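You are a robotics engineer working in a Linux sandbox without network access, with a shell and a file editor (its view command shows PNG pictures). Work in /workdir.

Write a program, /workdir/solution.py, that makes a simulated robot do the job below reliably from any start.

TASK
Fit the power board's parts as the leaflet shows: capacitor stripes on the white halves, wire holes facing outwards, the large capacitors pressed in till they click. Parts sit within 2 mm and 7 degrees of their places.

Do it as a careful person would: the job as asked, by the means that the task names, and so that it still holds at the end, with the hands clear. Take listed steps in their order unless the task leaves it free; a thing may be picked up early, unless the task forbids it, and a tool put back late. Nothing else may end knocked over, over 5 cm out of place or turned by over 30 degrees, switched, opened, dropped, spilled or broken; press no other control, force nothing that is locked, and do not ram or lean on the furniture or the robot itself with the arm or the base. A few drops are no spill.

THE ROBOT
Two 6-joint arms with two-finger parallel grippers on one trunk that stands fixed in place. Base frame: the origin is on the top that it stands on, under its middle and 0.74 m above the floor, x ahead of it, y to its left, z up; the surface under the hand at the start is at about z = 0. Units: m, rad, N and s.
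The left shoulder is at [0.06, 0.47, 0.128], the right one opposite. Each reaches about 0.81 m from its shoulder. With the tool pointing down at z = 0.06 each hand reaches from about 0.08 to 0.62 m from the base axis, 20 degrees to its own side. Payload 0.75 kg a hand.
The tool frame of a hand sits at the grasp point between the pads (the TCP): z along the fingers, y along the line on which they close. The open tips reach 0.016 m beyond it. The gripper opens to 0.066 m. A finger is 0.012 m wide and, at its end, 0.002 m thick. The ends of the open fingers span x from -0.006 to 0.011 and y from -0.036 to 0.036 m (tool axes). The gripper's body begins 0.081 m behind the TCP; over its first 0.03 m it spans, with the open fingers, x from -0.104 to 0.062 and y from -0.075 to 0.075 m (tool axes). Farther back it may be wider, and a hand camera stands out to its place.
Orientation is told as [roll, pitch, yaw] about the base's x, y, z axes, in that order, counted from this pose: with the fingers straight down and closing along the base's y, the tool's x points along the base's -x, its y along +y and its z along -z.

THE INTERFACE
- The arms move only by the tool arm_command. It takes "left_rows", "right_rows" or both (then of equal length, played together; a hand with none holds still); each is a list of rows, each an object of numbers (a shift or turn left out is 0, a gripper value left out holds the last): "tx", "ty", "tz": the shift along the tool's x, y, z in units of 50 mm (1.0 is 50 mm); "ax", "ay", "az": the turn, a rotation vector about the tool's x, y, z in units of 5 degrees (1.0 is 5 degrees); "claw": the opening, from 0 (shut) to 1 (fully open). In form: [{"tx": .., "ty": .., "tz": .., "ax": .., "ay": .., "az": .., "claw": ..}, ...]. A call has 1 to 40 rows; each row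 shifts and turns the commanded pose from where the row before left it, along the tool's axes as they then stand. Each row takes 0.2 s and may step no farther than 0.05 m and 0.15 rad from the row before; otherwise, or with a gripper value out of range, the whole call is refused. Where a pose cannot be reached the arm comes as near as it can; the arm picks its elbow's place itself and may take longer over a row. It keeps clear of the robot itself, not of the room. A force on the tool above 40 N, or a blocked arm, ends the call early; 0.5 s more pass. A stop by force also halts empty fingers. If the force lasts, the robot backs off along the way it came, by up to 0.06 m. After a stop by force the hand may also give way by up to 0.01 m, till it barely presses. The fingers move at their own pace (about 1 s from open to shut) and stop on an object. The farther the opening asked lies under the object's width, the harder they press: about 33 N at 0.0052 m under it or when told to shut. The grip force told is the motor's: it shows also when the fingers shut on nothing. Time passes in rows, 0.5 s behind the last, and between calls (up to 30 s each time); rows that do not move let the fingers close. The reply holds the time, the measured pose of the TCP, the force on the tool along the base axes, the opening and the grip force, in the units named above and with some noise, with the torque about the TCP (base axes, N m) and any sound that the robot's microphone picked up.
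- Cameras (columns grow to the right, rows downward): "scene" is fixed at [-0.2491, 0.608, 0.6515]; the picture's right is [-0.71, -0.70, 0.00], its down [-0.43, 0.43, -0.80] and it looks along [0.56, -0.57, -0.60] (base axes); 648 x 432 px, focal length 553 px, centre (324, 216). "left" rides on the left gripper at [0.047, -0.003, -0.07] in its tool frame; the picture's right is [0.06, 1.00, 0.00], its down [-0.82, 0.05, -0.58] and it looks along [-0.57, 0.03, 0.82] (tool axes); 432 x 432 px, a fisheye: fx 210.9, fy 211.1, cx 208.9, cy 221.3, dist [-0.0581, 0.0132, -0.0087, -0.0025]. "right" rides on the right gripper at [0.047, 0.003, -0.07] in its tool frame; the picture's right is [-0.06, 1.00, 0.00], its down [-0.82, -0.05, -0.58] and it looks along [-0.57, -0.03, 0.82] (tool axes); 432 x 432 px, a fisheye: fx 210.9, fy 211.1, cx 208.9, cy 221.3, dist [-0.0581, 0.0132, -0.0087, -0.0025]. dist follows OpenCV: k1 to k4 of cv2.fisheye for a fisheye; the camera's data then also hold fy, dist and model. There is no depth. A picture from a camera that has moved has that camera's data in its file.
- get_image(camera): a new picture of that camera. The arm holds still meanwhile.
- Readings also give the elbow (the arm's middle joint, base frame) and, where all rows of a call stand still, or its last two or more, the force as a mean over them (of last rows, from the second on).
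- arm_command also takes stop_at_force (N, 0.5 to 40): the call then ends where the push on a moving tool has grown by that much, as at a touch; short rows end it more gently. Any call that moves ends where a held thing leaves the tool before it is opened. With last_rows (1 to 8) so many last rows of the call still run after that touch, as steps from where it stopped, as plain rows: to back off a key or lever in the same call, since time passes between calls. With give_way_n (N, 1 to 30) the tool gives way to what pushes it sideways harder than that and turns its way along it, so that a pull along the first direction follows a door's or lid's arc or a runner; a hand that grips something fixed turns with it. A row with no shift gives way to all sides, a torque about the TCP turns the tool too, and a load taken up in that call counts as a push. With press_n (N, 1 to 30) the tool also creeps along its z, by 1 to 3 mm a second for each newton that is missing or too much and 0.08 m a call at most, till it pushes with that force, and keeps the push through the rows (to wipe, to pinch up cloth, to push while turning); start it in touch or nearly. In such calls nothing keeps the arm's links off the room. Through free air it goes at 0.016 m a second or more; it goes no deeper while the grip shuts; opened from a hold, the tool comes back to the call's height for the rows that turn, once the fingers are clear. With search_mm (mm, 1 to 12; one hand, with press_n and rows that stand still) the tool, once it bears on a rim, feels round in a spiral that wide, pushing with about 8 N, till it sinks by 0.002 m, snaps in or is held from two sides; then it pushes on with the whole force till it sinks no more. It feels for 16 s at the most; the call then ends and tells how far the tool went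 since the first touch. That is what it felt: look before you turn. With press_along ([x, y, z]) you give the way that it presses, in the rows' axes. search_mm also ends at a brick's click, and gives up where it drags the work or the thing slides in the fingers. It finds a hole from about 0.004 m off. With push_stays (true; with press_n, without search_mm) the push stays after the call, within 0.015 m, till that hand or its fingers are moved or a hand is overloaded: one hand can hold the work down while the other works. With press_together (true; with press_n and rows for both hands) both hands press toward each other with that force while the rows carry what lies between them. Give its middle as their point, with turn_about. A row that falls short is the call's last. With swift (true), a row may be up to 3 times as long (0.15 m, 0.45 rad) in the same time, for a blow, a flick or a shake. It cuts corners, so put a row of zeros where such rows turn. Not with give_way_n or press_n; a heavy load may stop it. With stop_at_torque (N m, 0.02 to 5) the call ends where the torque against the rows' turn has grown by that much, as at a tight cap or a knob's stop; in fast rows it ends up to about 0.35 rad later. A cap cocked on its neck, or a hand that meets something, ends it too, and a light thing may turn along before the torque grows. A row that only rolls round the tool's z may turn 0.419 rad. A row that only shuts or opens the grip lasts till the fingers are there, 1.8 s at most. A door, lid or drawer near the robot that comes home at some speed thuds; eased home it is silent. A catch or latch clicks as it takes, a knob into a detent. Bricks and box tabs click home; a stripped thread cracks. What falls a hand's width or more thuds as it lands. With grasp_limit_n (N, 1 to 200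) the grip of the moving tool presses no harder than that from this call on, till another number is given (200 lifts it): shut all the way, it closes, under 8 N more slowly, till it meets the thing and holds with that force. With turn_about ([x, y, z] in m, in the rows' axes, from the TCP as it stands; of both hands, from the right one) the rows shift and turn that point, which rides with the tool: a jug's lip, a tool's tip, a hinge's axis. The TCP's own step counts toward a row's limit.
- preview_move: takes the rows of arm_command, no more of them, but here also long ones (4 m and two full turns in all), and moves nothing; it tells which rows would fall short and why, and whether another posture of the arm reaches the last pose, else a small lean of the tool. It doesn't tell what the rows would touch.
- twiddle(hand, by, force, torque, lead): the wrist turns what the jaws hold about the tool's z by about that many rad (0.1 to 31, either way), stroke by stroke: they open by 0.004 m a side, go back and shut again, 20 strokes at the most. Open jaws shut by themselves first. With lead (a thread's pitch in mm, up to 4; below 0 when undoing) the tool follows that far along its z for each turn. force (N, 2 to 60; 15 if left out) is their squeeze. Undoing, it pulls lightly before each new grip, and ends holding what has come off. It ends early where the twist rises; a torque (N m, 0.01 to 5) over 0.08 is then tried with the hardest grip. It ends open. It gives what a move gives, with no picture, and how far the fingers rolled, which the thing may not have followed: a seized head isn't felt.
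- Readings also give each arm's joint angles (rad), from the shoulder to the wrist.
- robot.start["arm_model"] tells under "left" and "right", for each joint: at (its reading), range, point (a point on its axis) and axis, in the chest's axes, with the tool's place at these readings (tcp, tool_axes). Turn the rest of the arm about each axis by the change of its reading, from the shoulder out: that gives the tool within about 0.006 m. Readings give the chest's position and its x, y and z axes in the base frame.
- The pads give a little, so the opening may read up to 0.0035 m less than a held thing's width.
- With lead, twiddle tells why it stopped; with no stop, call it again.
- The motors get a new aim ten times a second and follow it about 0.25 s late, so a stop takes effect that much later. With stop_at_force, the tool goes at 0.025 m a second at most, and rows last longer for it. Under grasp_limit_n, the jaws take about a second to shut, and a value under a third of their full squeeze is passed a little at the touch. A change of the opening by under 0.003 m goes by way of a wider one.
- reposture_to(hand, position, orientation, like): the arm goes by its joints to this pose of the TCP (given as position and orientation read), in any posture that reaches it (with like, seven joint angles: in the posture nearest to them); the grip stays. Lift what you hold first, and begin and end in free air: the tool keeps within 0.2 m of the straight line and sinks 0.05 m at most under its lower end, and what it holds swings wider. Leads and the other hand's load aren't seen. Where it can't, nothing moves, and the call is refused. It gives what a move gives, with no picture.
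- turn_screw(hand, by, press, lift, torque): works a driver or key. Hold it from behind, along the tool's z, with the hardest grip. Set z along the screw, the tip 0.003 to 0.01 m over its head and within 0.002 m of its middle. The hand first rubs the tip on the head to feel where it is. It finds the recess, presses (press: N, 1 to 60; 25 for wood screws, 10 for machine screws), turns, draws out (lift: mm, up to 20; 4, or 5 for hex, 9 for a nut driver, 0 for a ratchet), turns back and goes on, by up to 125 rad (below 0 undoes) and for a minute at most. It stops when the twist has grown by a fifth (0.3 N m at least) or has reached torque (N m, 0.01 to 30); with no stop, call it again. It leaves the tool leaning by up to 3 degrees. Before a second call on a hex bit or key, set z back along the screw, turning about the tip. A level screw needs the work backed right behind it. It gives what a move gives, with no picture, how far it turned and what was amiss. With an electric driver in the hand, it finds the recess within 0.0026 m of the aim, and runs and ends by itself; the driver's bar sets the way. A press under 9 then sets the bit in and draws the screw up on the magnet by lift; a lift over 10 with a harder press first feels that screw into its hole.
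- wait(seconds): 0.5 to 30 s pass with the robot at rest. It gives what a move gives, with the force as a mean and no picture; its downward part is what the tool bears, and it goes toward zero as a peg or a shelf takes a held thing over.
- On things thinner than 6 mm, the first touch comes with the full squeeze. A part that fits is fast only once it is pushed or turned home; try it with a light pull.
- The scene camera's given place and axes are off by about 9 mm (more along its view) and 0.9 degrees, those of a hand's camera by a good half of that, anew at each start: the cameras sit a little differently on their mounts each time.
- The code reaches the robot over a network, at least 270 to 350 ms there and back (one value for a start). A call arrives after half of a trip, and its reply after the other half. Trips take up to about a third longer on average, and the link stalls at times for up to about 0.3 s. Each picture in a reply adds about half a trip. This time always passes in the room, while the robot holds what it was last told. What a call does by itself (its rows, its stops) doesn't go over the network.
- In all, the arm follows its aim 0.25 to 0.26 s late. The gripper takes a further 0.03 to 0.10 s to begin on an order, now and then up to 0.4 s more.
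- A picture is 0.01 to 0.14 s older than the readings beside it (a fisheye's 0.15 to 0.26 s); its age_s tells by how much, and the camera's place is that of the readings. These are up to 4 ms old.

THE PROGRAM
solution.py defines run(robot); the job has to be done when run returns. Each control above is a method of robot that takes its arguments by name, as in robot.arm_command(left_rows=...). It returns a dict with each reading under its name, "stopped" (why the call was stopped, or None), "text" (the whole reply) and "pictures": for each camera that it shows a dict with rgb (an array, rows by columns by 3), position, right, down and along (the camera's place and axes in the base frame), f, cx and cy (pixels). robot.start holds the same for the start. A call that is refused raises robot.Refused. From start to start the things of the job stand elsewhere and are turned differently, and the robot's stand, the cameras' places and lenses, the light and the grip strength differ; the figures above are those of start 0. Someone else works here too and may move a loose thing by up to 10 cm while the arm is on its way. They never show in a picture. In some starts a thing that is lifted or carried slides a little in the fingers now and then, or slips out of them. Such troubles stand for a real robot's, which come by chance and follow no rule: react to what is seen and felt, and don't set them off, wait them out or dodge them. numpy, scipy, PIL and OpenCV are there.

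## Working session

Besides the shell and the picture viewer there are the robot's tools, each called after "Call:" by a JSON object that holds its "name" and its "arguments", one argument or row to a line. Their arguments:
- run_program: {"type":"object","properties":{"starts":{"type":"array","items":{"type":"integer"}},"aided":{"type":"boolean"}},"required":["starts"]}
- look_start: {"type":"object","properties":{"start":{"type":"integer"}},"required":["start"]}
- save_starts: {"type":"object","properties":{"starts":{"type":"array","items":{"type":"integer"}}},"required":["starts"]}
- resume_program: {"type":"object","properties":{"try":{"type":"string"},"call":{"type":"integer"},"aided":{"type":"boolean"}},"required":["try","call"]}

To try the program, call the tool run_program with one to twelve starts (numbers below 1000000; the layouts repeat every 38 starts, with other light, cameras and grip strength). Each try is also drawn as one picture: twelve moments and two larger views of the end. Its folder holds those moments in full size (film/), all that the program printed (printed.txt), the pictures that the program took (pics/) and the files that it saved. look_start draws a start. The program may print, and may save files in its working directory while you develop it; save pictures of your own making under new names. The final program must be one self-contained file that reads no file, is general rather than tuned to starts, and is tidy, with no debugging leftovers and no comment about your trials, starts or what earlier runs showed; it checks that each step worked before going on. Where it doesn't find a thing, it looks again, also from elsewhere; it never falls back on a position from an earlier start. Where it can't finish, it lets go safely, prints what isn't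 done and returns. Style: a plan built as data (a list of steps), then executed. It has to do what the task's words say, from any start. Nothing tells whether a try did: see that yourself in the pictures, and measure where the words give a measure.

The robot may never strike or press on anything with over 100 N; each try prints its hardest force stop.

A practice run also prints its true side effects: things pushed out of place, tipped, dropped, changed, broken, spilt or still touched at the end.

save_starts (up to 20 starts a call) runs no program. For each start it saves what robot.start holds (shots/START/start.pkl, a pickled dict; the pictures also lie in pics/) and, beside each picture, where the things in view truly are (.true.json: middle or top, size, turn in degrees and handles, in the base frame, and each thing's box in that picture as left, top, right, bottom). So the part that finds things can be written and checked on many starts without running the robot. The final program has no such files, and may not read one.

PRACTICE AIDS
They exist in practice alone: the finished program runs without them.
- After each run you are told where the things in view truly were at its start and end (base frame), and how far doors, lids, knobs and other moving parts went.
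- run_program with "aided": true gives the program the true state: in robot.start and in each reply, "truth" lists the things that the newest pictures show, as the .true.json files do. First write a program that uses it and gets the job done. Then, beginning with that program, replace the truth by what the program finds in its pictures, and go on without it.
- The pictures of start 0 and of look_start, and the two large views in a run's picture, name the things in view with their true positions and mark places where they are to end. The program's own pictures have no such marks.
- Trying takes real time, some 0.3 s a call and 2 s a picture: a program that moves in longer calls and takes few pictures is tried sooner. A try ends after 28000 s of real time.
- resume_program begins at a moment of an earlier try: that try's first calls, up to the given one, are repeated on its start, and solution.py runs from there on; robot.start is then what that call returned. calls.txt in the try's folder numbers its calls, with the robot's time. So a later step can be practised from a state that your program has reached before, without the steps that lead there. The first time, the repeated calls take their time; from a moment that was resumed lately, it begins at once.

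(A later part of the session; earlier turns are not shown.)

Call:
{"name": "run_program", "arguments": {
  "starts": [0,1,2,4,6,9,14,24,27,29,30,36],
  "aided": true
}}

```text
start 0: the program ran to its end; ended at 3621 s after 1540 calls; force stops 0; side effects: none; picture: runs/029_start0/film.png
truly, at the start (base frame, m): buzzer middle [0.272, -0.169, 0.01], turned -128.0 degrees; film capacitor middle [0.078, 0.265, 0.006], turned -108.0 degrees; screw terminal middle [0.495, 0.408, 0.006], turned -89.0 degrees; screw terminal middle [0.423, 0.254, 0.019], turned 36.0 degrees; choke middle [0.164, 0.006, 0.014], turned 80.0 degrees; small capacitor middle [0.404, -0.099, 0.008], turned 71.0 degrees; small capacitor middle [0.472, 0.095, 0.008], turned -31.0 degrees; power relay middle [0.428, -0.093, 0.016], turned -129.0 degrees; power relay middle [0.401, 0.047, 0.016], turned 122.0 degrees; power relay middle [0.485, 0.291, 0.016], turned 133.0 degrees; transformer middle [0.344, 0.443, 0.017], turned 58.0 degrees; heat sink middle [0.167, -0.287, 0.022], turned 161.0 degrees; large capacitor middle [0.312, 0.257, 0.03], turned 82.0 degrees; large capacitor middle [0.209, 0.181, 0.029], turned 27.0 degrees; power board holder middle [0.275, -0.02, 0.014], turned -90.0 degrees; wide parts block middle [0.332, 0.258, 0.006], turned -90.0 degrees
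truly, at the end (base frame, m): buzzer middle [0.092, -0.096, 0.008], turned -123.0 degrees; film capacitor middle [0.261, 0.05, 0.029], turned -90.0 degrees; screw terminal middle [0.223, 0.016, 0.028], turned -90.0 degrees; screw terminal middle [0.223, 0.058, 0.028], turned -91.0 degrees; choke middle [0.271, 0.004, 0.03], turned -91.0 degrees; small capacitor middle [0.275, -0.07, 0.032], turned 178.0 degrees; small capacitor middle [0.275, -0.034, 0.032], turned 0.0 degrees; power relay middle [0.233, -0.096, 0.032], turned -90.0 degrees; power relay middle [0.233, -0.06, 0.032], turned -90.0 degrees; power relay middle [0.233, -0.024, 0.032], turned -90.0 degrees; transformer middle [0.307, 0.048, 0.033], turned -90.0 degrees; heat sink middle [0.317, -0.094, 0.038], turned -90.0 degrees; large capacitor middle [0.315, -0.006, 0.04], turned -90.0 degrees; large capacitor middle [0.315, -0.048, 0.04], turned -90.0 degrees; spacer middle [0.293, -0.363, 0.025], turned -90.0 degrees; spacer middle [0.235, -0.363, 0.025], turned -90.0 degrees
fit the buzzer at (82, 0) mm of the board: no buzzer was found
fit the buzzer at (82, 0) mm of the board: no buzzer was found
fit the buzzer at (82, 0) mm of the board: no buzzer was found
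fit the buzzer at (82, 0) mm of the board: no buzzer was found
fit the buzzer at (82, 0) mm of the board: no buzzer was found
fit the buzzer at (82, 0) mm of the board: no buzzer was found
fit the buzzer at (82, 0) mm of the board: no buzzer was found
fit the buzzer at (82, 0) mm of the board: no buzzer was found
fit the large capacitor at (26, 40) mm of the board: the left arm does not reach far enough
Not done: the buzzer at (82, 0) mm of the board; the small capacitor at (48, 0) mm of the board
LATE

start 1: the program ran to its end; ended at 2844 s after 1152 calls; force stops 0; side effects: none; picture: runs/029_start1/film.png
truly, at the start (base frame, m): buzzer middle [0.464, -0.058, 0.01], turned -176.0 degrees; film capacitor middle [0.225, 0.18, 0.006], turned -68.0 degrees; screw terminal middle [0.171, 0.182, 0.006], turned 136.0 degrees; screw terminal middle [0.214, 0.451, 0.006], turned -14.0 degrees; choke middle [0.132, 0.058, 0.014], turned 97.0 degrees; small capacitor middle [0.09, 0.11, 0.008], turned 54.0 degrees; small capacitor middle [0.446, 0.439, 0.008], turned 98.0 degrees; power relay middle [0.259, -0.179, 0.023], turned 113.0 degrees; power relay middle [0.151, 0.114, 0.016], turned 21.0 degrees; power relay middle [0.4, -0.008, 0.016], turned 119.0 degrees; transformer middle [0.394, 0.139, 0.017], turned 140.0 degrees; heat sink middle [0.458, 0.07, 0.007], turned 173.0 degrees; large capacitor middle [0.168, 0.296, 0.013], turned 53.0 degrees; large capacitor middle [0.349, 0.182, 0.013], turned -119.0 degrees; clock module middle [0.409, -0.361, 0.017], turned -90.0 degrees; leaflet middle [0.589, -0.51, 0.133], turned -90.0 degrees
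truly, at the end (base frame, m): buzzer middle [0.275, -0.054, 0.026], turned -92.0 degrees; film capacitor middle [0.261, 0.1, 0.029], turned -90.0 degrees; screw terminal middle [0.223, 0.066, 0.028], turned -90.0 degrees; screw terminal middle [0.223, 0.108, 0.028], turned -91.0 degrees; choke middle [0.271, 0.054, 0.03], turned 90.0 degrees; small capacitor middle [0.275, -0.02, 0.032], turned 179.0 degrees; small capacitor middle [0.275, 0.016, 0.032], turned 0.0 degrees; power relay middle [0.233, -0.046, 0.032], turned -90.0 degrees; power relay middle [0.233, 0.026, 0.032], turned -90.0 degrees; power relay middle [0.233, -0.01, 0.032], turned -90.0 degrees; transformer middle [0.307, 0.098, 0.033], turned -90.0 degrees; heat sink middle [0.317, -0.044, 0.038], turned -90.0 degrees; large capacitor middle [0.315, 0.044, 0.04], turned -90.0 degrees; large capacitor middle [0.315, 0.002, 0.04], turned -90.0 degrees; spacer middle [0.235, -0.361, 0.025], turned -90.0 degrees; thumb nut middle [0.293, -0.361, 0.021], turned -90.0 degrees
fit the buzzer at (82, 0) mm of the board: the fingers missed the buzzer
fit the buzzer at (82, 0) mm of the board: the fingers missed the buzzer
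fit the buzzer at (82, 0) mm of the board: the fingers missed the buzzer
fit the buzzer at (82, 0) mm of the board: the fingers missed the buzzer
fit the screw terminal at (-80, -52) mm of the board: the screw terminal at (-80, -52) mm of the board does not sit well
make sure of the screw terminal at (-80, -52) mm of the board: the screw terminal at (-80, -52) mm of the board does not sit well
All parts are fitted.

start 2: the program ran to its end; ended at 2502 s after 1071 calls; force stops 0; side effects: none; picture: runs/029_start2/film.png
truly, at the start (base frame, m): buzzer middle [0.41, 0.11, 0.01], turned -9.0 degrees; film capacitor middle [0.404, -0.132, 0.006], turned -110.0 degrees; screw terminal middle [0.456, 0.1, 0.006], turned 132.0 degrees; screw terminal middle [0.261, 0.118, 0.006], turned 170.0 degrees; choke middle [0.384, 0.42, 0.014], turned -132.0 degrees; small capacitor middle [0.426, 0.075, 0.008], turned -124.0 degrees; small capacitor middle [0.217, 0.246, 0.023], turned -160.0 degrees; power relay middle [0.475, -0.156, 0.016], turned -10.0 degrees; power relay middle [0.212, 0.34, 0.022], turned 32.0 degrees; power relay middle [0.125, 0.072, 0.016], turned -79.0 degrees; transformer middle [0.06, 0.084, 0.017], turned -144.0 degrees; heat sink middle [0.417, -0.042, 0.007], turned -30.0 degrees; large capacitor middle [0.305, 0.427, 0.013], turned 30.0 degrees; large capacitor middle [0.592, 0.302, 0.013], turned 87.0 degrees; clock module middle [0.409, -0.411, 0.017], turned -90.0 degrees; control knob middle [0.351, -0.387, 0.022], turned -90.0 degrees
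truly, at the end (base frame, m): buzzer middle [0.275, -0.104, 0.026], turned 90.0 degrees; film capacitor middle [0.261, 0.05, 0.029], turned 90.0 degrees; screw terminal middle [0.223, 0.016, 0.028], turned -91.0 degrees; screw terminal middle [0.223, 0.058, 0.028], turned -90.0 degrees; choke middle [0.271, 0.004, 0.03], turned -91.0 degrees; small capacitor middle [0.275, -0.034, 0.032], turned 0.0 degrees; small capacitor middle [0.275, -0.07, 0.032], turned 179.0 degrees; power relay middle [0.233, -0.096, 0.032], turned -90.0 degrees; power relay middle [0.233, -0.024, 0.032], turned -90.0 degrees; power relay middle [0.233, -0.06, 0.032], turned -90.0 degrees; transformer middle [0.307, 0.048, 0.033], turned -90.0 degrees; heat sink middle [0.317, -0.094, 0.038], turned -89.0 degrees; large capacitor middle [0.315, -0.006, 0.04], turned -90.0 degrees; large capacitor middle [0.315, -0.048, 0.04], turned -90.0 degrees; spacer middle [0.293, -0.363, 0.025], turned -90.0 degrees; spacer middle [0.235, -0.363, 0.025], turned -90.0 degrees
fit the screw terminal at (-38, -52) mm of the board: the right arm was stopped: stopped in row 10 (right hand): the held thing left the tool; the commanded pose is now the measured one
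fit the small capacitor at (48, 0) mm of the board: the small capacitor does not show where it was
fit the heat sink at (72, 42) mm of the board: the fingers did not get round the heat sink
All parts are fitted.

start 4: the program ran to its end; ended at 2654 s after 1100 calls; force stops 2, the hardest at 46 N; side effects: power kit narrow tipped; power kit narrow on the floor; power sink1 on the floor; picture: runs/029_start4/film.png
truly, at the start (base frame, m): buzzer middle [0.46, 0.012, 0.01], turned 163.0 degrees; film capacitor middle [0.24, 0.324, 0.019], turned 78.0 degrees; screw terminal middle [0.422, -0.026, 0.006], turned -170.0 degrees; screw terminal middle [0.0, 0.168, 0.006], turned -65.0 degrees; choke middle [0.39, 0.117, 0.014], turned -165.0 degrees; small capacitor middle [0.139, -0.144, 0.008], turned 64.0 degrees; small capacitor middle [0.483, 0.223, 0.008], turned -125.0 degrees; power relay middle [0.43, -0.136, 0.016], turned 53.0 degrees; power relay middle [0.125, 0.122, 0.016], turned 1.0 degrees; power relay middle [0.244, 0.424, 0.016], turned -107.0 degrees; transformer middle [0.338, 0.425, 0.017], turned 74.0 degrees; heat sink middle [0.274, -0.236, 0.028], turned 6.0 degrees; large capacitor middle [0.462, 0.387, 0.013], turned 36.0 degrees; large capacitor middle [0.37, 0.33, 0.03], turned 26.0 degrees; clock module middle [0.409, -0.411, 0.017], turned -90.0 degrees; control knob middle [0.351, -0.387, 0.022], turned -90.0 degrees
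truly, at the end (base frame, m): buzzer middle [0.275, -0.104, 0.026], turned 90.0 degrees; film capacitor middle [0.261, 0.05, 0.029], turned 90.0 degrees; screw terminal middle [0.223, 0.016, 0.028], turned -90.0 degrees; screw terminal middle [0.223, 0.058, 0.028], turned -91.0 degrees; choke middle [0.271, 0.004, 0.03], turned -91.0 degrees; small capacitor middle [0.275, -0.07, 0.032], turned -180.0 degrees; small capacitor middle [0.275, -0.034, 0.032], turned -1.0 degrees; power relay middle [0.233, -0.096, 0.032], turned -90.0 degrees; power relay middle [0.233, -0.06, 0.032], turned -90.0 degrees; power relay middle [0.233, -0.024, 0.032], turned -90.0 degrees; transformer middle [0.307, 0.048, 0.033], turned -90.0 degrees; large capacitor middle [0.315, -0.006, 0.039], turned -90.0 degrees; large capacitor middle [0.315, -0.047, 0.04], turned -90.0 degrees; spacer middle [0.294, -0.373, 0.025], turned -87.0 degrees; spacer middle [0.236, -0.377, 0.025], turned -87.0 degrees; spacer middle [0.234, -0.329, 0.025], turned -87.0 degrees
fit the heat sink at (72, 42) mm of the board: the right arm was stopped: stopped in row 2 (right hand): the force on the tool passed its limit at 46 N (the readings are from after the stop); the commanded pose is now the measured one
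fit the heat sink at (72, 42) mm of the board: the right arm fell short of its aim
fit the heat sink at (72, 42) mm of the board: the right arm was stopped: stopped in row 12 (right hand): the held thing left the tool; the commanded pose is now the measured one
fit the heat sink at (72, 42) mm of the board: the right arm was stopped: stopped in row 10 (right hand): the held thing left the tool; the commanded pose is now the measured one
fit the heat sink at (72, 42) mm of the board: the fingers missed the heat sink
fit the heat sink at (72, 42) mm of the board: the right arm fell short of its aim
fit the heat sink at (72, 42) mm of the board: the heat sink does not show where it was
fit the heat sink at (72, 42) mm of the board: the heat sink does not show where it was
fit the large capacitor at (26, 40) mm of the board: the fingers did not get round the large capacitor
make sure of the heat sink at (72, 42) mm of the board: the fingers missed the heat sink
make sure of the heat sink at (72, 42) mm of the board: the fingers missed the heat sink
make sure of the heat sink at (72, 42) mm of the board: the fingers missed the heat sink
make sure of the heat sink at (72, 42) mm of the board: there is no way to get at the heat sink
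Not done: the heat sink at (72, 42) mm of the board

start 6: the program ran to its end; ended at 2909 s after 1236 calls; force stops 0; side effects: none; picture: runs/029_start6/film.png
truly, at the start (base frame, m): buzzer middle [0.342, -0.271, 0.016], turned 4.0 degrees; film capacitor middle [0.455, 0.29, 0.019], turned 119.0 degrees; screw terminal middle [0.369, -0.104, 0.006], turned -100.0 degrees; screw terminal middle [0.312, 0.095, 0.006], turned -147.0 degrees; choke middle [0.119, 0.188, 0.014], turned -127.0 degrees; small capacitor middle [0.412, -0.142, 0.008], turned -17.0 degrees; small capacitor middle [0.282, 0.219, 0.022], turned -179.0 degrees; power relay middle [0.451, -0.075, 0.016], turned 137.0 degrees; power relay middle [0.427, 0.038, 0.016], turned 162.0 degrees; power relay middle [0.295, 0.375, 0.016], turned -54.0 degrees; transformer middle [0.184, 0.383, 0.017], turned -67.0 degrees; heat sink middle [0.504, -0.25, 0.007], turned 168.0 degrees; large capacitor middle [0.389, 0.214, 0.03], turned 119.0 degrees; large capacitor middle [0.112, 0.024, 0.013], turned -133.0 degrees; power board holder middle [0.275, -0.07, 0.014], turned -90.0 degrees; leaflet middle [0.588, 0.011, 0.133], turned -89.0 degrees
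truly, at the end (base frame, m): buzzer middle [0.275, -0.154, 0.026], turned -91.0 degrees; film capacitor middle [0.261, 0.0, 0.029], turned 90.0 degrees; screw terminal middle [0.223, -0.034, 0.028], turned -90.0 degrees; screw terminal middle [0.223, 0.008, 0.028], turned -91.0 degrees; choke middle [0.271, -0.046, 0.03], turned -90.0 degrees; small capacitor middle [0.275, -0.084, 0.032], turned -1.0 degrees; small capacitor middle [0.275, -0.12, 0.032], turned 179.0 degrees; power relay middle [0.233, -0.146, 0.032], turned -90.0 degrees; power relay middle [0.233, -0.11, 0.032], turned -90.0 degrees; power relay middle [0.233, -0.074, 0.032], turned -90.0 degrees; transformer middle [0.307, -0.001, 0.033], turned -90.0 degrees; heat sink middle [0.317, -0.144, 0.038], turned -89.0 degrees; large capacitor middle [0.315, -0.055, 0.039], turned -90.0 degrees; large capacitor middle [0.315, -0.098, 0.039], turned -90.0 degrees; spacer middle [0.235, -0.365, 0.025], turned -90.0 degrees; thumb nut middle [0.293, -0.365, 0.021], turned -90.0 degrees
fit the screw terminal at (-80, -52) mm of the board: the screw terminal at (-80, -52) mm of the board does not sit well
fit the screw terminal at (-80, -52) mm of the board: the screw terminal at (-80, -52) mm of the board does not sit well
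fit the screw terminal at (-80, -52) mm of the board: the screw terminal at (-80, -52) mm of the board does not sit well
fit the screw terminal at (-80, -52) mm of the board: the screw terminal at (-80, -52) mm of the board does not sit well
fit the screw terminal at (-80, -52) mm of the board: the screw terminal at (-80, -52) mm of the board does not sit well
All parts are fitted.

start 9: the program ran to its end; ended at 1836 s after 821 calls; force stops 0; side effects: none; picture: runs/029_start9/film.png
truly, at the start (base frame, m): buzzer middle [0.449, -0.042, 0.01], turned -4.0 degrees; film capacitor middle [0.396, -0.041, 0.006], turned 56.0 degrees; screw terminal middle [0.143, -0.069, 0.006], turned 174.0 degrees; screw terminal middle [0.026, 0.274, 0.006], turned -79.0 degrees; choke middle [0.269, 0.131, 0.01], turned 179.0 degrees; small capacitor middle [0.131, -0.016, 0.008], turned -27.0 degrees; small capacitor middle [0.445, 0.111, 0.008], turned 143.0 degrees; power relay middle [0.262, -0.191, 0.023], turned 152.0 degrees; power relay middle [0.159, 0.251, 0.016], turned 46.0 degrees; power relay middle [0.081, 0.056, 0.016], turned 98.0 degrees; transformer middle [0.071, 0.119, 0.017], turned 147.0 degrees; heat sink middle [0.446, 0.038, 0.007], turned 28.0 degrees; large capacitor middle [0.445, 0.32, 0.03], turned 34.0 degrees; large capacitor middle [0.341, 0.438, 0.013], turned 51.0 degrees; power board holder middle [0.275, -0.02, 0.014], turned -90.0 degrees; wide parts block middle [0.332, 0.258, 0.006], turned -90.0 degrees
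truly, at the end (base frame, m): buzzer middle [0.275, -0.104, 0.026], turned -91.0 degrees; film capacitor middle [0.261, 0.05, 0.029], turned -90.0 degrees; screw terminal middle [0.223, 0.016, 0.028], turned -89.0 degrees; screw terminal middle [0.223, 0.058, 0.028], turned -90.0 degrees; choke middle [0.271, 0.004, 0.03], turned -90.0 degrees; small capacitor middle [0.275, -0.07, 0.032], turned -179.0 degrees; small capacitor middle [0.275, -0.034, 0.032], turned 0.0 degrees; power relay middle [0.233, -0.096, 0.032], turned -90.0 degrees; power relay middle [0.233, -0.024, 0.032], turned -90.0 degrees; power relay middle [0.233, -0.06, 0.032], turned -90.0 degrees; transformer middle [0.307, 0.048, 0.033], turned -90.0 degrees; heat sink middle [0.317, -0.094, 0.038], turned -89.0 degrees; large capacitor middle [0.315, -0.048, 0.04], turned -90.0 degrees; large capacitor middle [0.315, -0.006, 0.04], turned -90.0 degrees; spacer middle [0.293, -0.363, 0.025], turned -90.0 degrees; spacer middle [0.235, -0.363, 0.025], turned -90.0 degrees
All parts are fitted.

start 14: the program ran to its end; ended at 2336 s after 960 calls; force stops 0; side effects: none; picture: runs/029_start14/film.png
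truly, at the start (base frame, m): buzzer middle [0.133, 0.017, 0.01], turned -137.0 degrees; film capacitor middle [0.419, -0.08, 0.006], turned 121.0 degrees; screw terminal middle [0.202, 0.401, 0.006], turned -55.0 degrees; screw terminal middle [0.434, 0.33, 0.019], turned 110.0 degrees; choke middle [0.514, 0.297, 0.014], turned 26.0 degrees; small capacitor middle [0.15, -0.254, 0.008], turned -5.0 degrees; small capacitor middle [0.162, 0.294, 0.008], turned 75.0 degrees; power relay middle [0.384, -0.007, 0.016], turned -142.0 degrees; power relay middle [0.421, -0.132, 0.016], turned -14.0 degrees; power relay middle [0.287, 0.138, 0.016], turned 150.0 degrees; transformer middle [0.096, 0.097, 0.017], turned -73.0 degrees; heat sink middle [0.42, 0.105, 0.007], turned 27.0 degrees; large capacitor middle [0.223, 0.434, 0.013], turned 62.0 degrees; large capacitor middle [0.102, 0.202, 0.013], turned -178.0 degrees; clock module middle [0.409, -0.411, 0.017], turned -90.0 degrees; control knob middle [0.351, -0.387, 0.022], turned -90.0 degrees
truly, at the end (base frame, m): buzzer middle [0.275, -0.104, 0.026], turned -88.0 degrees; film capacitor middle [0.261, 0.05, 0.029], turned -90.0 degrees; screw terminal middle [0.223, 0.016, 0.028], turned -90.0 degrees; screw terminal middle [0.223, 0.058, 0.028], turned -91.0 degrees; choke middle [0.271, 0.004, 0.03], turned 90.0 degrees; small capacitor middle [0.275, -0.07, 0.032], turned -178.0 degrees; small capacitor middle [0.275, -0.034, 0.032], turned 1.0 degrees; power relay middle [0.233, -0.06, 0.032], turned -90.0 degrees; power relay middle [0.233, -0.096, 0.032], turned -90.0 degrees; power relay middle [0.233, -0.024, 0.032], turned -90.0 degrees; transformer middle [0.307, 0.048, 0.033], turned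 -90.0 degrees; heat sink middle [0.317, -0.094, 0.038], turned -90.0 degrees; large capacitor middle [0.315, -0.006, 0.04], turned -90.0 degrees; large capacitor middle [0.315, -0.049, 0.04], turned -90.0 degrees; spacer middle [0.293, -0.363, 0.025], turned -90.0 degrees; spacer middle [0.235, -0.363, 0.025], turned -90.0 degrees
fit the screw terminal at (-80, -52) mm of the board: the right arm was stopped: stopped in row 18 (right hand): the held thing left the tool; the commanded pose is now the measured one
All parts are fitted.

start 24: the program ran to its end; ended at 2058 s after 855 calls; force stops 0; side effects: none; picture: runs/029_start24/film.png
truly, at the start (base frame, m): buzzer middle [0.345, -0.069, 0.01], turned 160.0 degrees; film capacitor middle [0.422, 0.147, 0.006], turned 89.0 degrees; screw terminal middle [0.107, 0.352, 0.006], turned 166.0 degrees; screw terminal middle [0.124, 0.087, 0.006], turned -96.0 degrees; choke middle [0.198, 0.27, 0.021], turned 150.0 degrees; small capacitor middle [0.347, -0.187, 0.008], turned -163.0 degrees; small capacitor middle [0.483, 0.227, 0.008], turned 54.0 degrees; power relay middle [0.089, -0.149, 0.016], turned -65.0 degrees; power relay middle [0.513, 0.196, 0.016], turned 142.0 degrees; power relay middle [0.405, -0.047, 0.016], turned 58.0 degrees; transformer middle [0.034, 0.271, 0.017], turned -65.0 degrees; heat sink middle [0.481, -0.33, 0.007], turned 41.0 degrees; large capacitor middle [0.251, 0.373, 0.013], turned 131.0 degrees; large capacitor middle [0.368, 0.074, 0.013], turned 68.0 degrees; power board holder middle [0.225, -0.07, 0.014], turned -90.0 degrees; leaflet middle [0.559, -0.06, 0.133], turned -92.0 degrees
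truly, at the end (base frame, m): buzzer middle [0.225, -0.154, 0.026], turned 90.0 degrees; film capacitor middle [0.211, 0.0, 0.029], turned 90.0 degrees; screw terminal middle [0.173, 0.008, 0.028], turned -90.0 degrees; screw terminal middle [0.173, -0.034, 0.028], turned -90.0 degrees; choke middle [0.221, -0.046, 0.03], turned -90.0 degrees; small capacitor middle [0.225, -0.12, 0.032], turned -179.0 degrees; small capacitor middle [0.225, -0.084, 0.032], turned 0.0 degrees; power relay middle [0.183, -0.146, 0.032], turned -90.0 degrees; power relay middle [0.183, -0.074, 0.032], turned -90.0 degrees; power relay middle [0.183, -0.11, 0.032], turned -90.0 degrees; transformer middle [0.257, -0.002, 0.033], turned -90.0 degrees; heat sink middle [0.267, -0.144, 0.038], turned -90.0 degrees; large capacitor middle [0.265, -0.057, 0.04], turned -90.0 degrees; large capacitor middle [0.265, -0.098, 0.039], turned -90.0 degrees; thumb nut middle [0.243, -0.365, 0.021], turned -90.0 degrees; spacer middle [0.243, -0.413, 0.025], turned -90.0 degrees
All parts are fitted.

start 27: the program ran to its end; ended at 2107 s after 867 calls; force stops 0; side effects: none; picture: runs/029_start27/film.png
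truly, at the start (base frame, m): buzzer middle [0.436, -0.324, 0.01], turned 155.0 degrees; film capacitor middle [0.102, 0.038, 0.006], turned 150.0 degrees; screw terminal middle [0.354, 0.005, 0.006], turned -87.0 degrees; screw terminal middle [0.362, 0.372, 0.006], turned 105.0 degrees; choke middle [0.387, 0.008, 0.014], turned -169.0 degrees; small capacitor middle [0.195, -0.202, 0.011], turned -118.0 degrees; small capacitor middle [0.353, -0.036, 0.008], turned 5.0 degrees; power relay middle [0.33, -0.163, 0.016], turned 162.0 degrees; power relay middle [0.066, 0.353, 0.016], turned 124.0 degrees; power relay middle [0.109, -0.099, 0.016], turned 6.0 degrees; transformer middle [0.153, 0.206, 0.023], turned -118.0 degrees; heat sink middle [0.127, -0.275, 0.007], turned -32.0 degrees; large capacitor middle [0.275, 0.421, 0.013], turned 9.0 degrees; large capacitor middle [0.194, 0.399, 0.013], turned -158.0 degrees; clock module middle [0.359, -0.461, 0.017], turned -90.0 degrees; blade fuse middle [0.359, -0.413, 0.017], turned -90.0 degrees
truly, at the end (base frame, m): buzzer middle [0.225, -0.154, 0.026], turned 91.0 degrees; film capacitor middle [0.211, 0.0, 0.029], turned 90.0 degrees; screw terminal middle [0.173, -0.034, 0.028], turned -91.0 degrees; screw terminal middle [0.173, 0.008, 0.028], turned -91.0 degrees; choke middle [0.221, -0.046, 0.03], turned -90.0 degrees; small capacitor middle [0.225, -0.12, 0.032], turned 180.0 degrees; small capacitor middle [0.225, -0.084, 0.032], turned 2.0 degrees; power relay middle [0.183, -0.146, 0.032], turned -90.0 degrees; power relay middle [0.183, -0.074, 0.032], turned -90.0 degrees; power relay middle [0.183, -0.11, 0.032], turned -90.0 degrees; transformer middle [0.257, -0.002, 0.033], turned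 -90.0 degrees; heat sink middle [0.267, -0.144, 0.038], turned -90.0 degrees; large capacitor middle [0.265, -0.056, 0.039], turned -90.0 degrees; large capacitor middle [0.265, -0.098, 0.039], turned -90.0 degrees; thumb nut middle [0.243, -0.365, 0.021], turned -90.0 degrees; spacer middle [0.243, -0.413, 0.025], turned -90.0 degrees
fit the power relay at (2, -42) mm of the board: the fingers did not get round the power relay
fit the heat sink at (72, 42) mm of the board: the heat sink at (72, 42) mm of the board does not sit well
All parts are fitted.

start 29: the program ran to its end; ended at 2235 s after 934 calls; force stops 0; side effects: none; picture: runs/029_start29/film.png
truly, at the start (base frame, m): buzzer middle [0.169, -0.16, 0.01], turned -157.0 degrees; film capacitor middle [0.157, 0.35, 0.006], turned -10.0 degrees; screw terminal middle [0.379, 0.069, 0.006], turned 175.0 degrees; screw terminal middle [0.209, 0.244, 0.019], turned -21.0 degrees; choke middle [0.331, 0.179, 0.014], turned -25.0 degrees; small capacitor middle [0.231, -0.224, 0.008], turned 155.0 degrees; small capacitor middle [0.177, 0.163, 0.008], turned 86.0 degrees; power relay middle [0.418, -0.052, 0.016], turned -79.0 degrees; power relay middle [0.065, 0.181, 0.016], turned -151.0 degrees; power relay middle [0.429, 0.028, 0.016], turned -23.0 degrees; transformer middle [0.31, 0.375, 0.023], turned 0.0 degrees; heat sink middle [0.137, 0.054, 0.007], turned -81.0 degrees; large capacitor middle [0.393, 0.134, 0.013], turned -3.0 degrees; large capacitor middle [0.293, 0.487, 0.013], turned -46.0 degrees; narrow parts block middle [0.325, -0.165, 0.006], turned -90.0 degrees; power board holder middle [0.275, 0.03, 0.014], turned -90.0 degrees
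truly, at the end (base frame, m): buzzer middle [0.275, -0.054, 0.026], turned 90.0 degrees; film capacitor middle [0.261, 0.1, 0.029], turned 90.0 degrees; screw terminal middle [0.223, 0.066, 0.028], turned -90.0 degrees; screw terminal middle [0.223, 0.108, 0.028], turned -92.0 degrees; choke middle [0.271, 0.054, 0.03], turned -91.0 degrees; small capacitor middle [0.275, -0.02, 0.032], turned 179.0 degrees; small capacitor middle [0.275, 0.016, 0.032], turned 0.0 degrees; power relay middle [0.233, -0.046, 0.032], turned -90.0 degrees; power relay middle [0.233, 0.026, 0.032], turned -90.0 degrees; power relay middle [0.233, -0.01, 0.032], turned -90.0 degrees; transformer middle [0.307, 0.098, 0.033], turned -91.0 degrees; heat sink middle [0.317, -0.044, 0.038], turned -90.0 degrees; large capacitor middle [0.315, 0.002, 0.04], turned -90.0 degrees; large capacitor middle [0.315, 0.044, 0.04], turned -90.0 degrees; thumb nut middle [0.293, -0.361, 0.021], turned -90.0 degrees; spacer middle [0.235, -0.362, 0.025], turned -90.0 degrees
fit the heat sink at (72, 42) mm of the board: the heat sink at (72, 42) mm of the board does not sit well
fit the heat sink at (72, 42) mm of the board: the left arm does not reach far enough
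All parts are fitted.

start 30: the program ran to its end; ended at 2483 s after 1057 calls; force stops 0; side effects: none; picture: runs/029_start30/film.png
truly, at the start (base frame, m): buzzer middle [0.266, -0.243, 0.016], turned -151.0 degrees; film capacitor middle [0.1, 0.133, 0.006], turned -169.0 degrees; screw terminal middle [0.503, 0.253, 0.006], turned 85.0 degrees; screw terminal middle [0.147, 0.279, 0.006], turned -135.0 degrees; choke middle [0.102, 0.042, 0.014], turned 50.0 degrees; small capacitor middle [0.085, -0.117, 0.008], turned -74.0 degrees; small capacitor middle [0.389, -0.062, 0.008], turned -116.0 degrees; power relay middle [0.418, -0.012, 0.016], turned -20.0 degrees; power relay middle [0.11, 0.209, 0.016], turned 22.0 degrees; power relay middle [0.444, 0.042, 0.016], turned -23.0 degrees; transformer middle [0.412, 0.102, 0.017], turned 48.0 degrees; heat sink middle [0.059, -0.203, 0.007], turned -3.0 degrees; large capacitor middle [0.13, 0.364, 0.013], turned -14.0 degrees; large capacitor middle [0.225, 0.257, 0.03], turned 62.0 degrees; wide parts block middle [0.332, 0.258, 0.006], turned -90.0 degrees; power board holder middle [0.275, -0.02, 0.014], turned -90.0 degrees
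truly, at the end (base frame, m): buzzer middle [0.275, -0.104, 0.026], turned 91.0 degrees; film capacitor middle [0.261, 0.05, 0.029], turned 90.0 degrees; screw terminal middle [0.223, 0.016, 0.028], turned -91.0 degrees; screw terminal middle [0.223, 0.058, 0.028], turned -91.0 degrees; choke middle [0.271, 0.004, 0.03], turned 91.0 degrees; small capacitor middle [0.275, -0.07, 0.032], turned -180.0 degrees; small capacitor middle [0.275, -0.034, 0.032], turned 0.0 degrees; power relay middle [0.233, -0.096, 0.032], turned -90.0 degrees; power relay middle [0.233, -0.024, 0.032], turned -90.0 degrees; power relay middle [0.233, -0.06, 0.032], turned -90.0 degrees; transformer middle [0.307, 0.048, 0.033], turned -90.0 degrees; heat sink middle [0.317, -0.094, 0.038], turned -90.0 degrees; large capacitor middle [0.315, -0.006, 0.039], turned -90.0 degrees; large capacitor middle [0.314, -0.047, 0.04], turned -90.0 degrees; spacer middle [0.293, -0.363, 0.025], turned -90.0 degrees; spacer middle [0.235, -0.363, 0.025], turned -90.0 degrees
fit the buzzer at (82, 0) mm of the board: the fingers did not get round the buzzer
All parts are fitted.

start 36: the program ran to its end; ended at 2735 s after 1041 calls; force stops 0; side effects: none; picture: runs/029_start36/film.png
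truly, at the start (base frame, m): buzzer middle [0.105, -0.205, 0.01], turned 11.0 degrees; film capacitor middle [0.404, -0.013, 0.006], turned -26.0 degrees; screw terminal middle [0.065, 0.341, 0.006], turned 171.0 degrees; screw terminal middle [0.138, 0.312, 0.006], turned -63.0 degrees; choke middle [0.03, 0.145, 0.014], turned 97.0 degrees; small capacitor middle [0.224, -0.328, 0.012], turned -2.0 degrees; small capacitor middle [-0.007, 0.098, 0.008], turned -111.0 degrees; power relay middle [0.075, 0.033, 0.016], turned -137.0 degrees; power relay middle [0.395, -0.059, 0.016], turned 108.0 degrees; power relay middle [0.441, 0.257, 0.016], turned -135.0 degrees; transformer middle [0.262, 0.39, 0.017], turned -2.0 degrees; heat sink middle [0.385, -0.15, 0.007], turned 0.0 degrees; large capacitor middle [0.257, 0.278, 0.03], turned -83.0 degrees; large capacitor middle [0.412, 0.083, 0.013], turned -35.0 degrees; clock module middle [0.359, -0.461, 0.017], turned -90.0 degrees; blade fuse middle [0.359, -0.413, 0.017], turned -90.0 degrees
truly, at the end (base frame, m): buzzer middle [0.225, -0.154, 0.026], turned -90.0 degrees; film capacitor middle [0.211, 0.0, 0.029], turned -90.0 degrees; screw terminal middle [0.173, 0.008, 0.028], turned -90.0 degrees; screw terminal middle [0.173, -0.034, 0.028], turned -90.0 degrees; choke middle [0.221, -0.046, 0.03], turned 90.0 degrees; small capacitor middle [0.225, -0.12, 0.032], turned 178.0 degrees; small capacitor middle [0.225, -0.084, 0.032], turned 1.0 degrees; power relay middle [0.183, -0.11, 0.032], turned -90.0 degrees; power relay middle [0.183, -0.146, 0.032], turned -90.0 degrees; power relay middle [0.183, -0.074, 0.032], turned -90.0 degrees; transformer middle [0.257, -0.002, 0.033], turned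 -90.0 degrees; heat sink middle [0.267, -0.144, 0.038], turned -90.0 degrees; large capacitor middle [0.265, -0.056, 0.039], turned -90.0 degrees; large capacitor middle [0.265, -0.098, 0.04], turned -90.0 degrees; thumb nut middle [0.243, -0.365, 0.021], turned -90.0 degrees; spacer middle [0.243, -0.413, 0.025], turned -90.0 degrees
fit the heat sink at (72, 42) mm of the board: the left arm was stopped: stopped in row 12 (left hand): the held thing left the tool; the commanded pose is now the measured one
All parts are fitted.
```

```bash
cd /workdir; sed -n '/== fit the buzzer/,/== fit the screw/p' runs/029_start0/trace.txt | cut -c1-200 | head -50; echo; sed -n '/== fit the buzzer/,/== fit the screw terminal at (-38/p' runs/029_start1/trace.txt | cut -c1-200 | head -80
```

```text
 315  == fit the buzzer at (82, 0) mm of the board cpu 80
 324  examined buzzer 0.51 -> large capacitor [ 279. -155.   24.] t90 foot 12.0 0.37 true [209. 181.  29.] t2
 336  examined heat sink 0.38 -> heat sink [ 165. -286.   24.] t0 foot -0.8 0.56 true [ 167. -287.   22.] t0
 348  examined choke 0.40 -> choke [163.   7.  17.] t1 foot -0.4 0.58 true [164.   6.  14.] t0
 360  examined large capacitor 0.45 -> large capacitor [311. 258.  33.] t0 foot 7.3 0.57 true [312. 257.  30.] t0
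 372  examined large capacitor 0.43 -> large capacitor [207. 182.  32.] t2 foot 6.1 0.60 true [209. 181.  29.] t2
 442  surveyed 16 blocks 2 cpu 170
 480  examined buzzer 0.47 -> heat sink [ 281. -163.   18.] t86 foot 2.9 0.29 true [ 167. -287.   22.] t0
 492  examined choke 0.46 -> choke [163.   7.  16.] t0 foot -0.6 0.61 true [164.   6.  14.] t0
 504  examined large capacitor 0.48 -> large capacitor [208. 182.  32.] t3 foot 6.4 0.59 true [209. 181.  29.] t2
 517  examined heat sink 0.26 -> heat sink [ 165. -286.   24.] t0 foot -0.8 0.56 true [ 167. -287.   22.] t0
 532  examined heat sink 0.28 -> large capacitor [ 106. -385.   12.] t90 foot -0.1 0.33 true [209. 181.  29.] t2
 544  examined large capacitor 0.45 -> large capacitor [311. 258.  33.] t0 foot 7.1 0.54 true [312. 257.  30.] t0
 544  TROUBLE no buzzer was found ['fit', 'advance', 'locate']
 610  surveyed 16 blocks 2 cpu 276
 647  examined buzzer 0.40 -> large capacitor [ 277. -155.   24.] t91 foot 11.0 0.39 true [209. 181.  29.] t2
 660  examined heat sink 0.35 -> heat sink [ 165. -286.   24.] t0 foot -0.6 0.55 true [ 167. -287.   22.] t0
 672  examined choke 0.19 -> choke [163.   8.  16.] t1 foot -0.6 0.60 true [164.   6.  14.] t0
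 684  examined large capacitor 0.47 -> large capacitor [208. 182.  32.] t2 foot 6.3 0.59 true [209. 181.  29.] t2
 696  examined large capacitor 0.44 -> large capacitor [311. 258.  33.] t0 foot 7.2 0.59 true [312. 257.  30.] t0
 707  examined heat sink 0.21 -> None None
 716  examined heat sink 0.22 -> None None
 716  TROUBLE no buzzer was found ['fit', 'advance', 'locate']
 790  surveyed 14 blocks 2 cpu 379
 828  examined buzzer 0.52 -> large capacitor [ 278. -155.   24.] t90 foot 11.6 0.39 true [209. 181.  29.] t2
 842  examined heat sink 0.39 -> heat sink [ 165. -286.   24.] t0 foot -1.0 0.55 true [ 167. -287.   22.] t0
 856  examined choke 0.39 -> choke [163.   7.  17.] t1 foot -0.4 0.61 true [164.   6.  14.] t0
 868  examined large capacitor 0.44 -> large capacitor [208. 182.  32.] t2 foot 6.3 0.58 true [209. 181.  29.] t2
 881  examined large capacitor 0.45 -> large capacitor [311. 258.  33.] t0 foot 7.2 0.56 true [312. 257.  30.] t0
 881  TROUBLE no buzzer was found ['fit', 'advance', 'locate']
 960  surveyed 14 blocks 2 cpu 488
 998  examined buzzer 0.44 -> large capacitor [ 275. -155.   24.] t90 foot 11.1 0.38 true [209. 181.  29.] t2
1010  examined choke 0.43 -> choke [163.   7.  16.] t1 foot -0.6 0.61 true [164.   6.  14.] t0
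1022  examined large capacitor 0.48 -> large capacitor [206. 181.  32.] t1 foot 6.5 0.56 true [209. 181.  29.] t2
1035  examined heat sink 0.32 -> heat sink [ 165. -286.   24.] t0 foot -0.7 0.55 true [ 167. -287.   22.] t0
1035  TROUBLE no buzzer was found ['fit', 'advance', 'locate']
1101  surveyed 15 blocks 2 cpu 592
1139  examined buzzer 0.39 -> large capacitor [ 278. -155.   24.] t90 foot 11.7 0.36 true [209. 181.  29.] t2
1153  examined heat sink 0.35 -> heat sink [ 165. -286.   24.] t0 foot -0.7 0.54 true [ 167. -287.   22.] t0
1166  examined heat sink 0.24 -> None None
1180  examined large capacitor 0.47 -> large capacitor [207. 182.  33.] t2 foot 7.1 0.56 true [209. 181.  29.] t2
1192  examined choke 0.22 -> choke [162.   7.  17.] t0 foot -0.4 0.60 true [164.   6.  14.] t0
1204  examined large capacitor 0.41 -> large capacitor [311. 258.  33.] t0 foot 7.0 0.57 true [312. 257.  30.] t0
1204  TROUBLE no buzzer was found ['fit', 'advance', 'locate']
1278  surveyed 15 blocks 2 cpu 686
1316  examined buzzer 0.51 -> large capacitor [ 280. -155.   25.] t90 foot 12.3 0.36 true [209. 181.  29.] t2
1329  examined heat sink 0.36 -> heat sink [ 165. -286.   24.] t0 foot -0.9 0.55 true [ 167. -287.   22.] t0
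1342  examined choke 0.40 -> choke [163.   7.  16.] t1 foot -0.6 0.61 true [164.   6.  14.] t0
1359  examined heat sink 0.27 -> large capacitor [156. 489.  14.] t78 foot -1.9 0.25 true [312. 257.  30.] t0
1374  examined large capacitor 0.44 -> large capacitor [311. 257.  33.] t1 foot 6.7 0.51 true [312. 257.  30.] t0

 345  == fit the buzzer at (82, 0) mm of the board cpu 107
 352  examined buzzer 0.49 -> None None
 363  examined large capacitor 0.49 -> large capacitor [169. 293.  12.] t91 foot -0.9 0.60 true [168. 296.  13.] t90
 377  examined heat sink 0.35 -> heat sink [457.  72.   6.] t89 foot -0.3 0.61 true [458.  70.   7.] t90
 390  examined choke 0.40 -> choke [130.  56.  16.] t1 foot -0.8 0.60 true [132.  58.  14.] t0
 403  examined large capacitor 0.41 -> large capacitor [350. 179.  12.] t90 foot -0.1 0.43 true [349. 182.  13.] t90
 424  examined heat sink 0.22 -> large capacitor [149. 478.  12.] t90 foot -0.5 0.44 true [168. 296.  13.] t90
 424  SEARCH buzzer [ 0.462 -0.059  0.013]
 488  examined buzzer 0.58 -> buzzer [477.   1.  10.] t35 foot -2.2 0.67 true [479.   2.   8.] t34
 488  route l(0,30,h11) 1.2 cpu 0.8
 501  spot 0.59 [ 1.  1. -1.] [0.2 0.1 0.1]
 507  closed l(0,30,h11) width 16.8/17.6
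 509  route l(0,0,h11) 0.0 cpu 0.0
 531  held 0.60 905 rival 905 [  2.  -1. -64.] [ 0.1  0.1 -1. ] sway [-0.   0.5  1. ]
 531  route l(1,0,h10) r(180,90,h3) l(15,30,h11) 10.0 cpu 0.5
 547  slide 0.2 share 0.57
 556  spot 0.36 [-2.  2.  2.] [-1.8 -0.9 -2. ]
 564  closed r(180,90,h3) width 16.8/17.6
 566  route r(180,180,h3) l(15,120,h11) 7.0 cpu 0.5
 588  slide 1.3 share 0.61
 597  spot 0.49 [-4. -1.  0.] [-1.5  1.6 -1.7]
 612  TROUBLE the fingers missed the buzzer ['fit', 'advance', 'hand_over', 'close_on']
 626  route r(180,180,h3) l(15,120,h11) 7.0 cpu 0.4
 655  held 0.64 822 rival 816 [ -1.   1. 180.] [0.1 0.4 2.4] sway [0.1 0.9 1. ]
 655  route r(179,0,h0) l(15,120,h11) 6.8 cpu 0.5
 674  slide 0.3 share 0.62
 683  spot 0.50 [-3. -1.  1.] [-0.5  0.4 -0.2]
 698  TROUBLE the fingers missed the buzzer ['fit', 'advance', 'hand_over', 'close_on']
 714  route r(179,0,h0) l(15,120,h11) 6.8 cpu 0.7
 741  held 0.64 934 rival 932 [   0.   -1. -180.] [ 0.1 -0.5 -0.3] sway [0.3 1.2 1.5]
 741  route r(179,0,h1) l(15,120,h11) 6.8 cpu 0.6
 756  slide 0.0 share 0.62
 765  spot 0.47 [-3. -1.  1.] [-0.7  1.7 -0.4]
 778  TROUBLE the fingers missed the buzzer ['fit', 'advance', 'hand_over', 'close_on']
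 792  route r(179,0,h1) l(15,120,h11) 6.8 cpu 0.8
 820  held 0.60 867 rival 867 [  -0.    1. -178.] [ 0.1  0.1 -0.2] sway [0.2 0.8 1.4]
 820  route r(180,0,h1) l(15,120,h11) 6.8 cpu 0.8
 835  slide 0.3 share 0.65
 844  spot 0.46 [-3. -1.  0.] [-1.1  0.8 -0.7]
 858  TROUBLE the fingers missed the buzzer ['fit', 'advance', 'hand_over', 'close_on']
 871  PUT_DOWN buzzer
 887  examined buzzer 0.67 -> buzzer [  97. -104.    7.] t180 foot -0.3 0.59 true [  98. -102.   10.] t180
 887  route r(165,90,h3) l(0,0,h11) 5.3 cpu 2.3
 904  spot 0.62 [2. 1. 0.] [0.3 0.  0.4]
 910  closed r(165,90,h3) width 16.8/17.6
 912  route r(165,180,h2) l(0,90,h11) 4.6 cpu 0.9
 921  slide 3.0 share 0.62
 944  held 0.56 808 rival 807 [-1.  1.  1.] [-2.4  0.2 -1.6] sway [0.7 1.  1. ]
 944  route r(164,0,h5) l(0,90,h11) 5.0 cpu 0.7
 959  slide 0.0 share 0.66
 965  spot 0.42 [-0.  0. -0.] [-1.3  1.9 -0.3]
 971  closed l(0,90,h11) width 16.8/17.6
 974  route l(0,0,h11) 0.0 cpu 0.0
1002  held 0.64 1005 rival 1005 [   1.   -0. -179.] [-1.   0.   0.9] sway [0.1 0.5 1. ]
1002  route l(1,180,h12) 0.0 cpu 0.0
1002  insert tilt 1
1019   board q 0.86 [-0.02  0.29  0.68]
1019   slide 0.0 share 0.58
1029   peck aim [0. 0.] hover [0.2 0.2 0.2] [-0.4 -0.5 -2.8] end [0.  0.2 0.2] [-0.5 -0.5 -2.9] F-2
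1030   bear 7 [-0.1  0.3  0.2] [-0.6 -0.4  0.9] F6
1045  seat buzzer 2 0.68 [-0.2 -1.2 -0.1] [-0.2 -0.8  0.2] true [2.  0.2] z+0.2 yaw -2 tilt 0
1045  == fit the screw terminal at (-80, -52) mm of the board cpu 194
1055  examined screw terminal 0.38 -> screw terminal [212. 447.   4.] t90 foot -1.5 0.67 true [214. 451.   6.] t90
1055  route  cpu 0.2
1055  SHOVE screw terminal
1076  examined screw terminal 0.67 -> screw terminal [226. 477.   5.] t90 foot -0.8 0.71 true [228. 481.   6.] t90
1076  route l(90,0,h5) r(15,90,h12) 4.5 cpu 0.2
1085  spot 0.55 [-1.  1.  0.] [-0.5  0.3 -1.5]
1092  closed l(90,0,h5) width 22.2/22.8
1094  route l(90,179,h5) r(15,90,h12) 3.7 cpu 0.1
1098  slide 0.7 share 0.66
1106  spot 0.35 [ 2. -2. -2.] [ 3.8 -3.2  2. ]
1114  closed r(15,90,h12) width 11.7/11.6
1117  route r(16,90,h11) 0.0 cpu 0.0
1144  held 0.65 1532 rival 1458 [-1. -2. -0.] [-3.4  0.5  2.7] sway [ 0.1 -0.3  0.8]
1144  route r(13,90,h13) 0.0 cpu 0.0
1144  insert tilt 13
1161   board q 0.88 [ 0.03 -0.05 -0.42]
1161   slide 0.3 share 0.60
1172   peck aim [0. 0.] hover [-0.4 -0.5  0.4] [ 1.2 -0.9  0.9] end [-0.5 -0.7  0.2] [-0.  -1.2 -5.1] F6
```

```bash
cd /workdir; sed -n '/== fit the heat/,/== fit the large/p' runs/029_start4/trace.txt | cut -c1-200 | head -60
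```

```text
1285  == fit the heat sink at (72, 42) mm of the board cpu 146
1296  examined heat sink 0.44 -> heat sink [ 277. -236.   31.] t0 foot 6.1 0.50 true [ 274. -236.   28.] t0
1296  support 23 steady [ 445. -191.   12.] t56 cpu 1.5
1296  rocking r(0,90,h18) way 95 [-38, 38] cpu 1.8
1307  spot 0.47 [-1. -0. -0.] [-0.3 -0.4  0.1]
1313  closed r(0,90,h18) width 12.7/12.6
1313  support 22 steady [ 445. -191.   12.] t56 cpu 1.5
1333  touch [ 444.9 -191.6   15.8] F [1.6, 0.1, 5.4]
1335  bear 20 [-33.8 124.6  16.3] [228.5 132.5 -12.8] F28
1336  bear 22.0 [-133.5  120.3   -3.9] [288.9 -19.5   6.6] F8
1342  STOPPED right stopped in row 2 (right hand): the force on the tool passed its limit at 46 N (the readings are from after the stop); the commanded pose is now the measured one
1342  STOPPED left stopped in row 2 (right hand): the force on the tool passed its limit at 46 N (the readings are from after the stop); the commanded pose is now the measured one
1343  STOPPED right stopped in row 2 (right hand): the force on the tool passed its limit at 46 N (the readings are from after the stop); the commanded pose is now the measured one
1344  tip -38 None at -27 z0.1 w 0.0 0.0 0.0 0.0 -0.2 -0.5 -0.2 F 8 7 19 14 5 3 14 M1.01
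1352  TROUBLE the right arm was stopped: stopped in row 2 (right hand): the force on the tool passed its limit at 46 N (the readings are from after the stop); the commanded pose is now the measured on
1367  examined heat sink 0.50 -> heat sink [ 271. -263.   31.] t1 foot 5.7 0.54 true [ 269. -263.   28.] t0
1367  support 1 steady [ 407. -194.   12.] t50 cpu 1.4
1367  rocking r(15,90,h18) way 97 [-30, 38] cpu 1.8
1379  spot 0.48 [-0.  0. -0.] [-0.3 -0.2  0.5]
1384  closed r(15,90,h18) width 12.7/12.6
1384  support 1 steady [ 407. -194.   12.] t50 cpu 1.6
1396  touch [ 405.9 -192.6    9.6] F [-6.7, 12.1, 0.8]
1397  bear 20 [ -4.9 135.   17.8] [233.7  91.1 -18.5] F23
1399  bear 22.0 [ 128.6 -111.9   18.7] [313.9 -48.    6.3] F18
1404  tip -30 True at -27 z0.8 w 0.3 0.3 0.3 0.3 0.3 F 18 3 15 13 32 M0.72
1408  free True 0.53 block [None, None] opening 13.0 12.5
1433  TROUBLE the right arm fell short of its aim ['take', 'pull_out', 'inspect', 'follow']
1444  route r(15,90,h17) 0.0 cpu 0.2
1466  STOPPED right stopped in row 12 (right hand): the held thing left the tool; the commanded pose is now the measured one
1466  STOPPED left stopped in row 12 (right hand): the held thing left the tool; the commanded pose is now the measured one
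1467  STOPPED right stopped in row 12 (right hand): the held thing left the tool; the commanded pose is now the measured one
1468  TROUBLE the right arm was stopped: stopped in row 12 (right hand): the held thing left the tool; the commanded pose is now the measured one ['advance', 'inspect', 'follow', 'send']
1478   SEARCH heat sink [ 0.158 -0.006  0.025]
1535  examined heat sink 0.39 -> heat sink [106.  -8.  24.] t2 foot -0.8 0.41 true [103.  -8.  28.] t0
1535  route r(0,0,h14) 0.0 cpu 1.8
1548  spot 0.49 [-2.  0.  0.] [1.6 1.5 4.7]
1554  closed r(0,0,h14) width 34.6/34.8
1556  route r(0,180,h14) 0.0 cpu 0.0
1580  STOPPED right stopped in row 10 (right hand): the held thing left the tool; the commanded pose is now the measured one
1580  STOPPED left stopped in row 10 (right hand): the held thing left the tool; the commanded pose is now the measured one
1581  STOPPED right stopped in row 10 (right hand): the held thing left the tool; the commanded pose is now the measured one
1582  TROUBLE the right arm was stopped: stopped in row 10 (right hand): the held thing left the tool; the commanded pose is now the measured one ['advance', 'inspect', 'follow', 'send']
1592   SEARCH heat sink [0.158 0.005 0.02 ]
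1646  examined heat sink 0.33 -> large capacitor [ 36. 116.  12.] t90 foot -0.0 0.45 true [369. 330.  30.] t0
1663  examined heat sink 0.30 -> heat sink [120.  47.  27.] t77 foot 14.4 0.37 true [141.  -4.  19.] t131
1663  route l(90,0,h5) r(0,0,h23) 3.9 cpu 0.7
1673  spot 0.40 [-0.  0.  1.] [-2.6 -0.4  1.6]
1683  TROUBLE the fingers missed the heat sink ['take', 'pick', 'seize', 'close_on']
1693  examined heat sink 0.37 -> heat sink [113.  46.  14.] t89 foot -3.8 0.39 true [135. -14.  19.] t131
1693  route r(120,90,h14) l(15,90,h14) 5.3 cpu 0.7
1708  spot 0.33 [ 1. -1. -0.] [-1.9  2.6  1. ]
1713  TROUBLE the right arm fell short of its aim ['seize', 'close_on', 'move', 'follow']
1730  examined heat sink 0.39 -> heat sink [125.  36.  16.] t101 foot -1.9 0.26 true [148.   5.  39.] t90
1730  route l(105,0,h5) r(0,0,h23) 4.3 cpu 0.6
1740  spot 0.31 [0. 1. 1.] [1.8 9.8 0.8]
1740  TROUBLE the heat sink does not show where it was ['pick', 'seize', 'close_on', 'spot']
1751  examined heat sink 0.26 -> large capacitor [117.  43.  12.] t90 foot -0.6 0.37 true [369. 330.  30.] t0
1762  examined heat sink 0.20 -> None None
1776  examined large capacitor 0.31 -> heat sink [34. 59. 25.] t88 foot 6.2 0.32 true [128. -18.  19.] t131
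1776  route l(75,0,h34) r(90,90,h5) l(15,90,h14) 10.3 cpu 1.3
```

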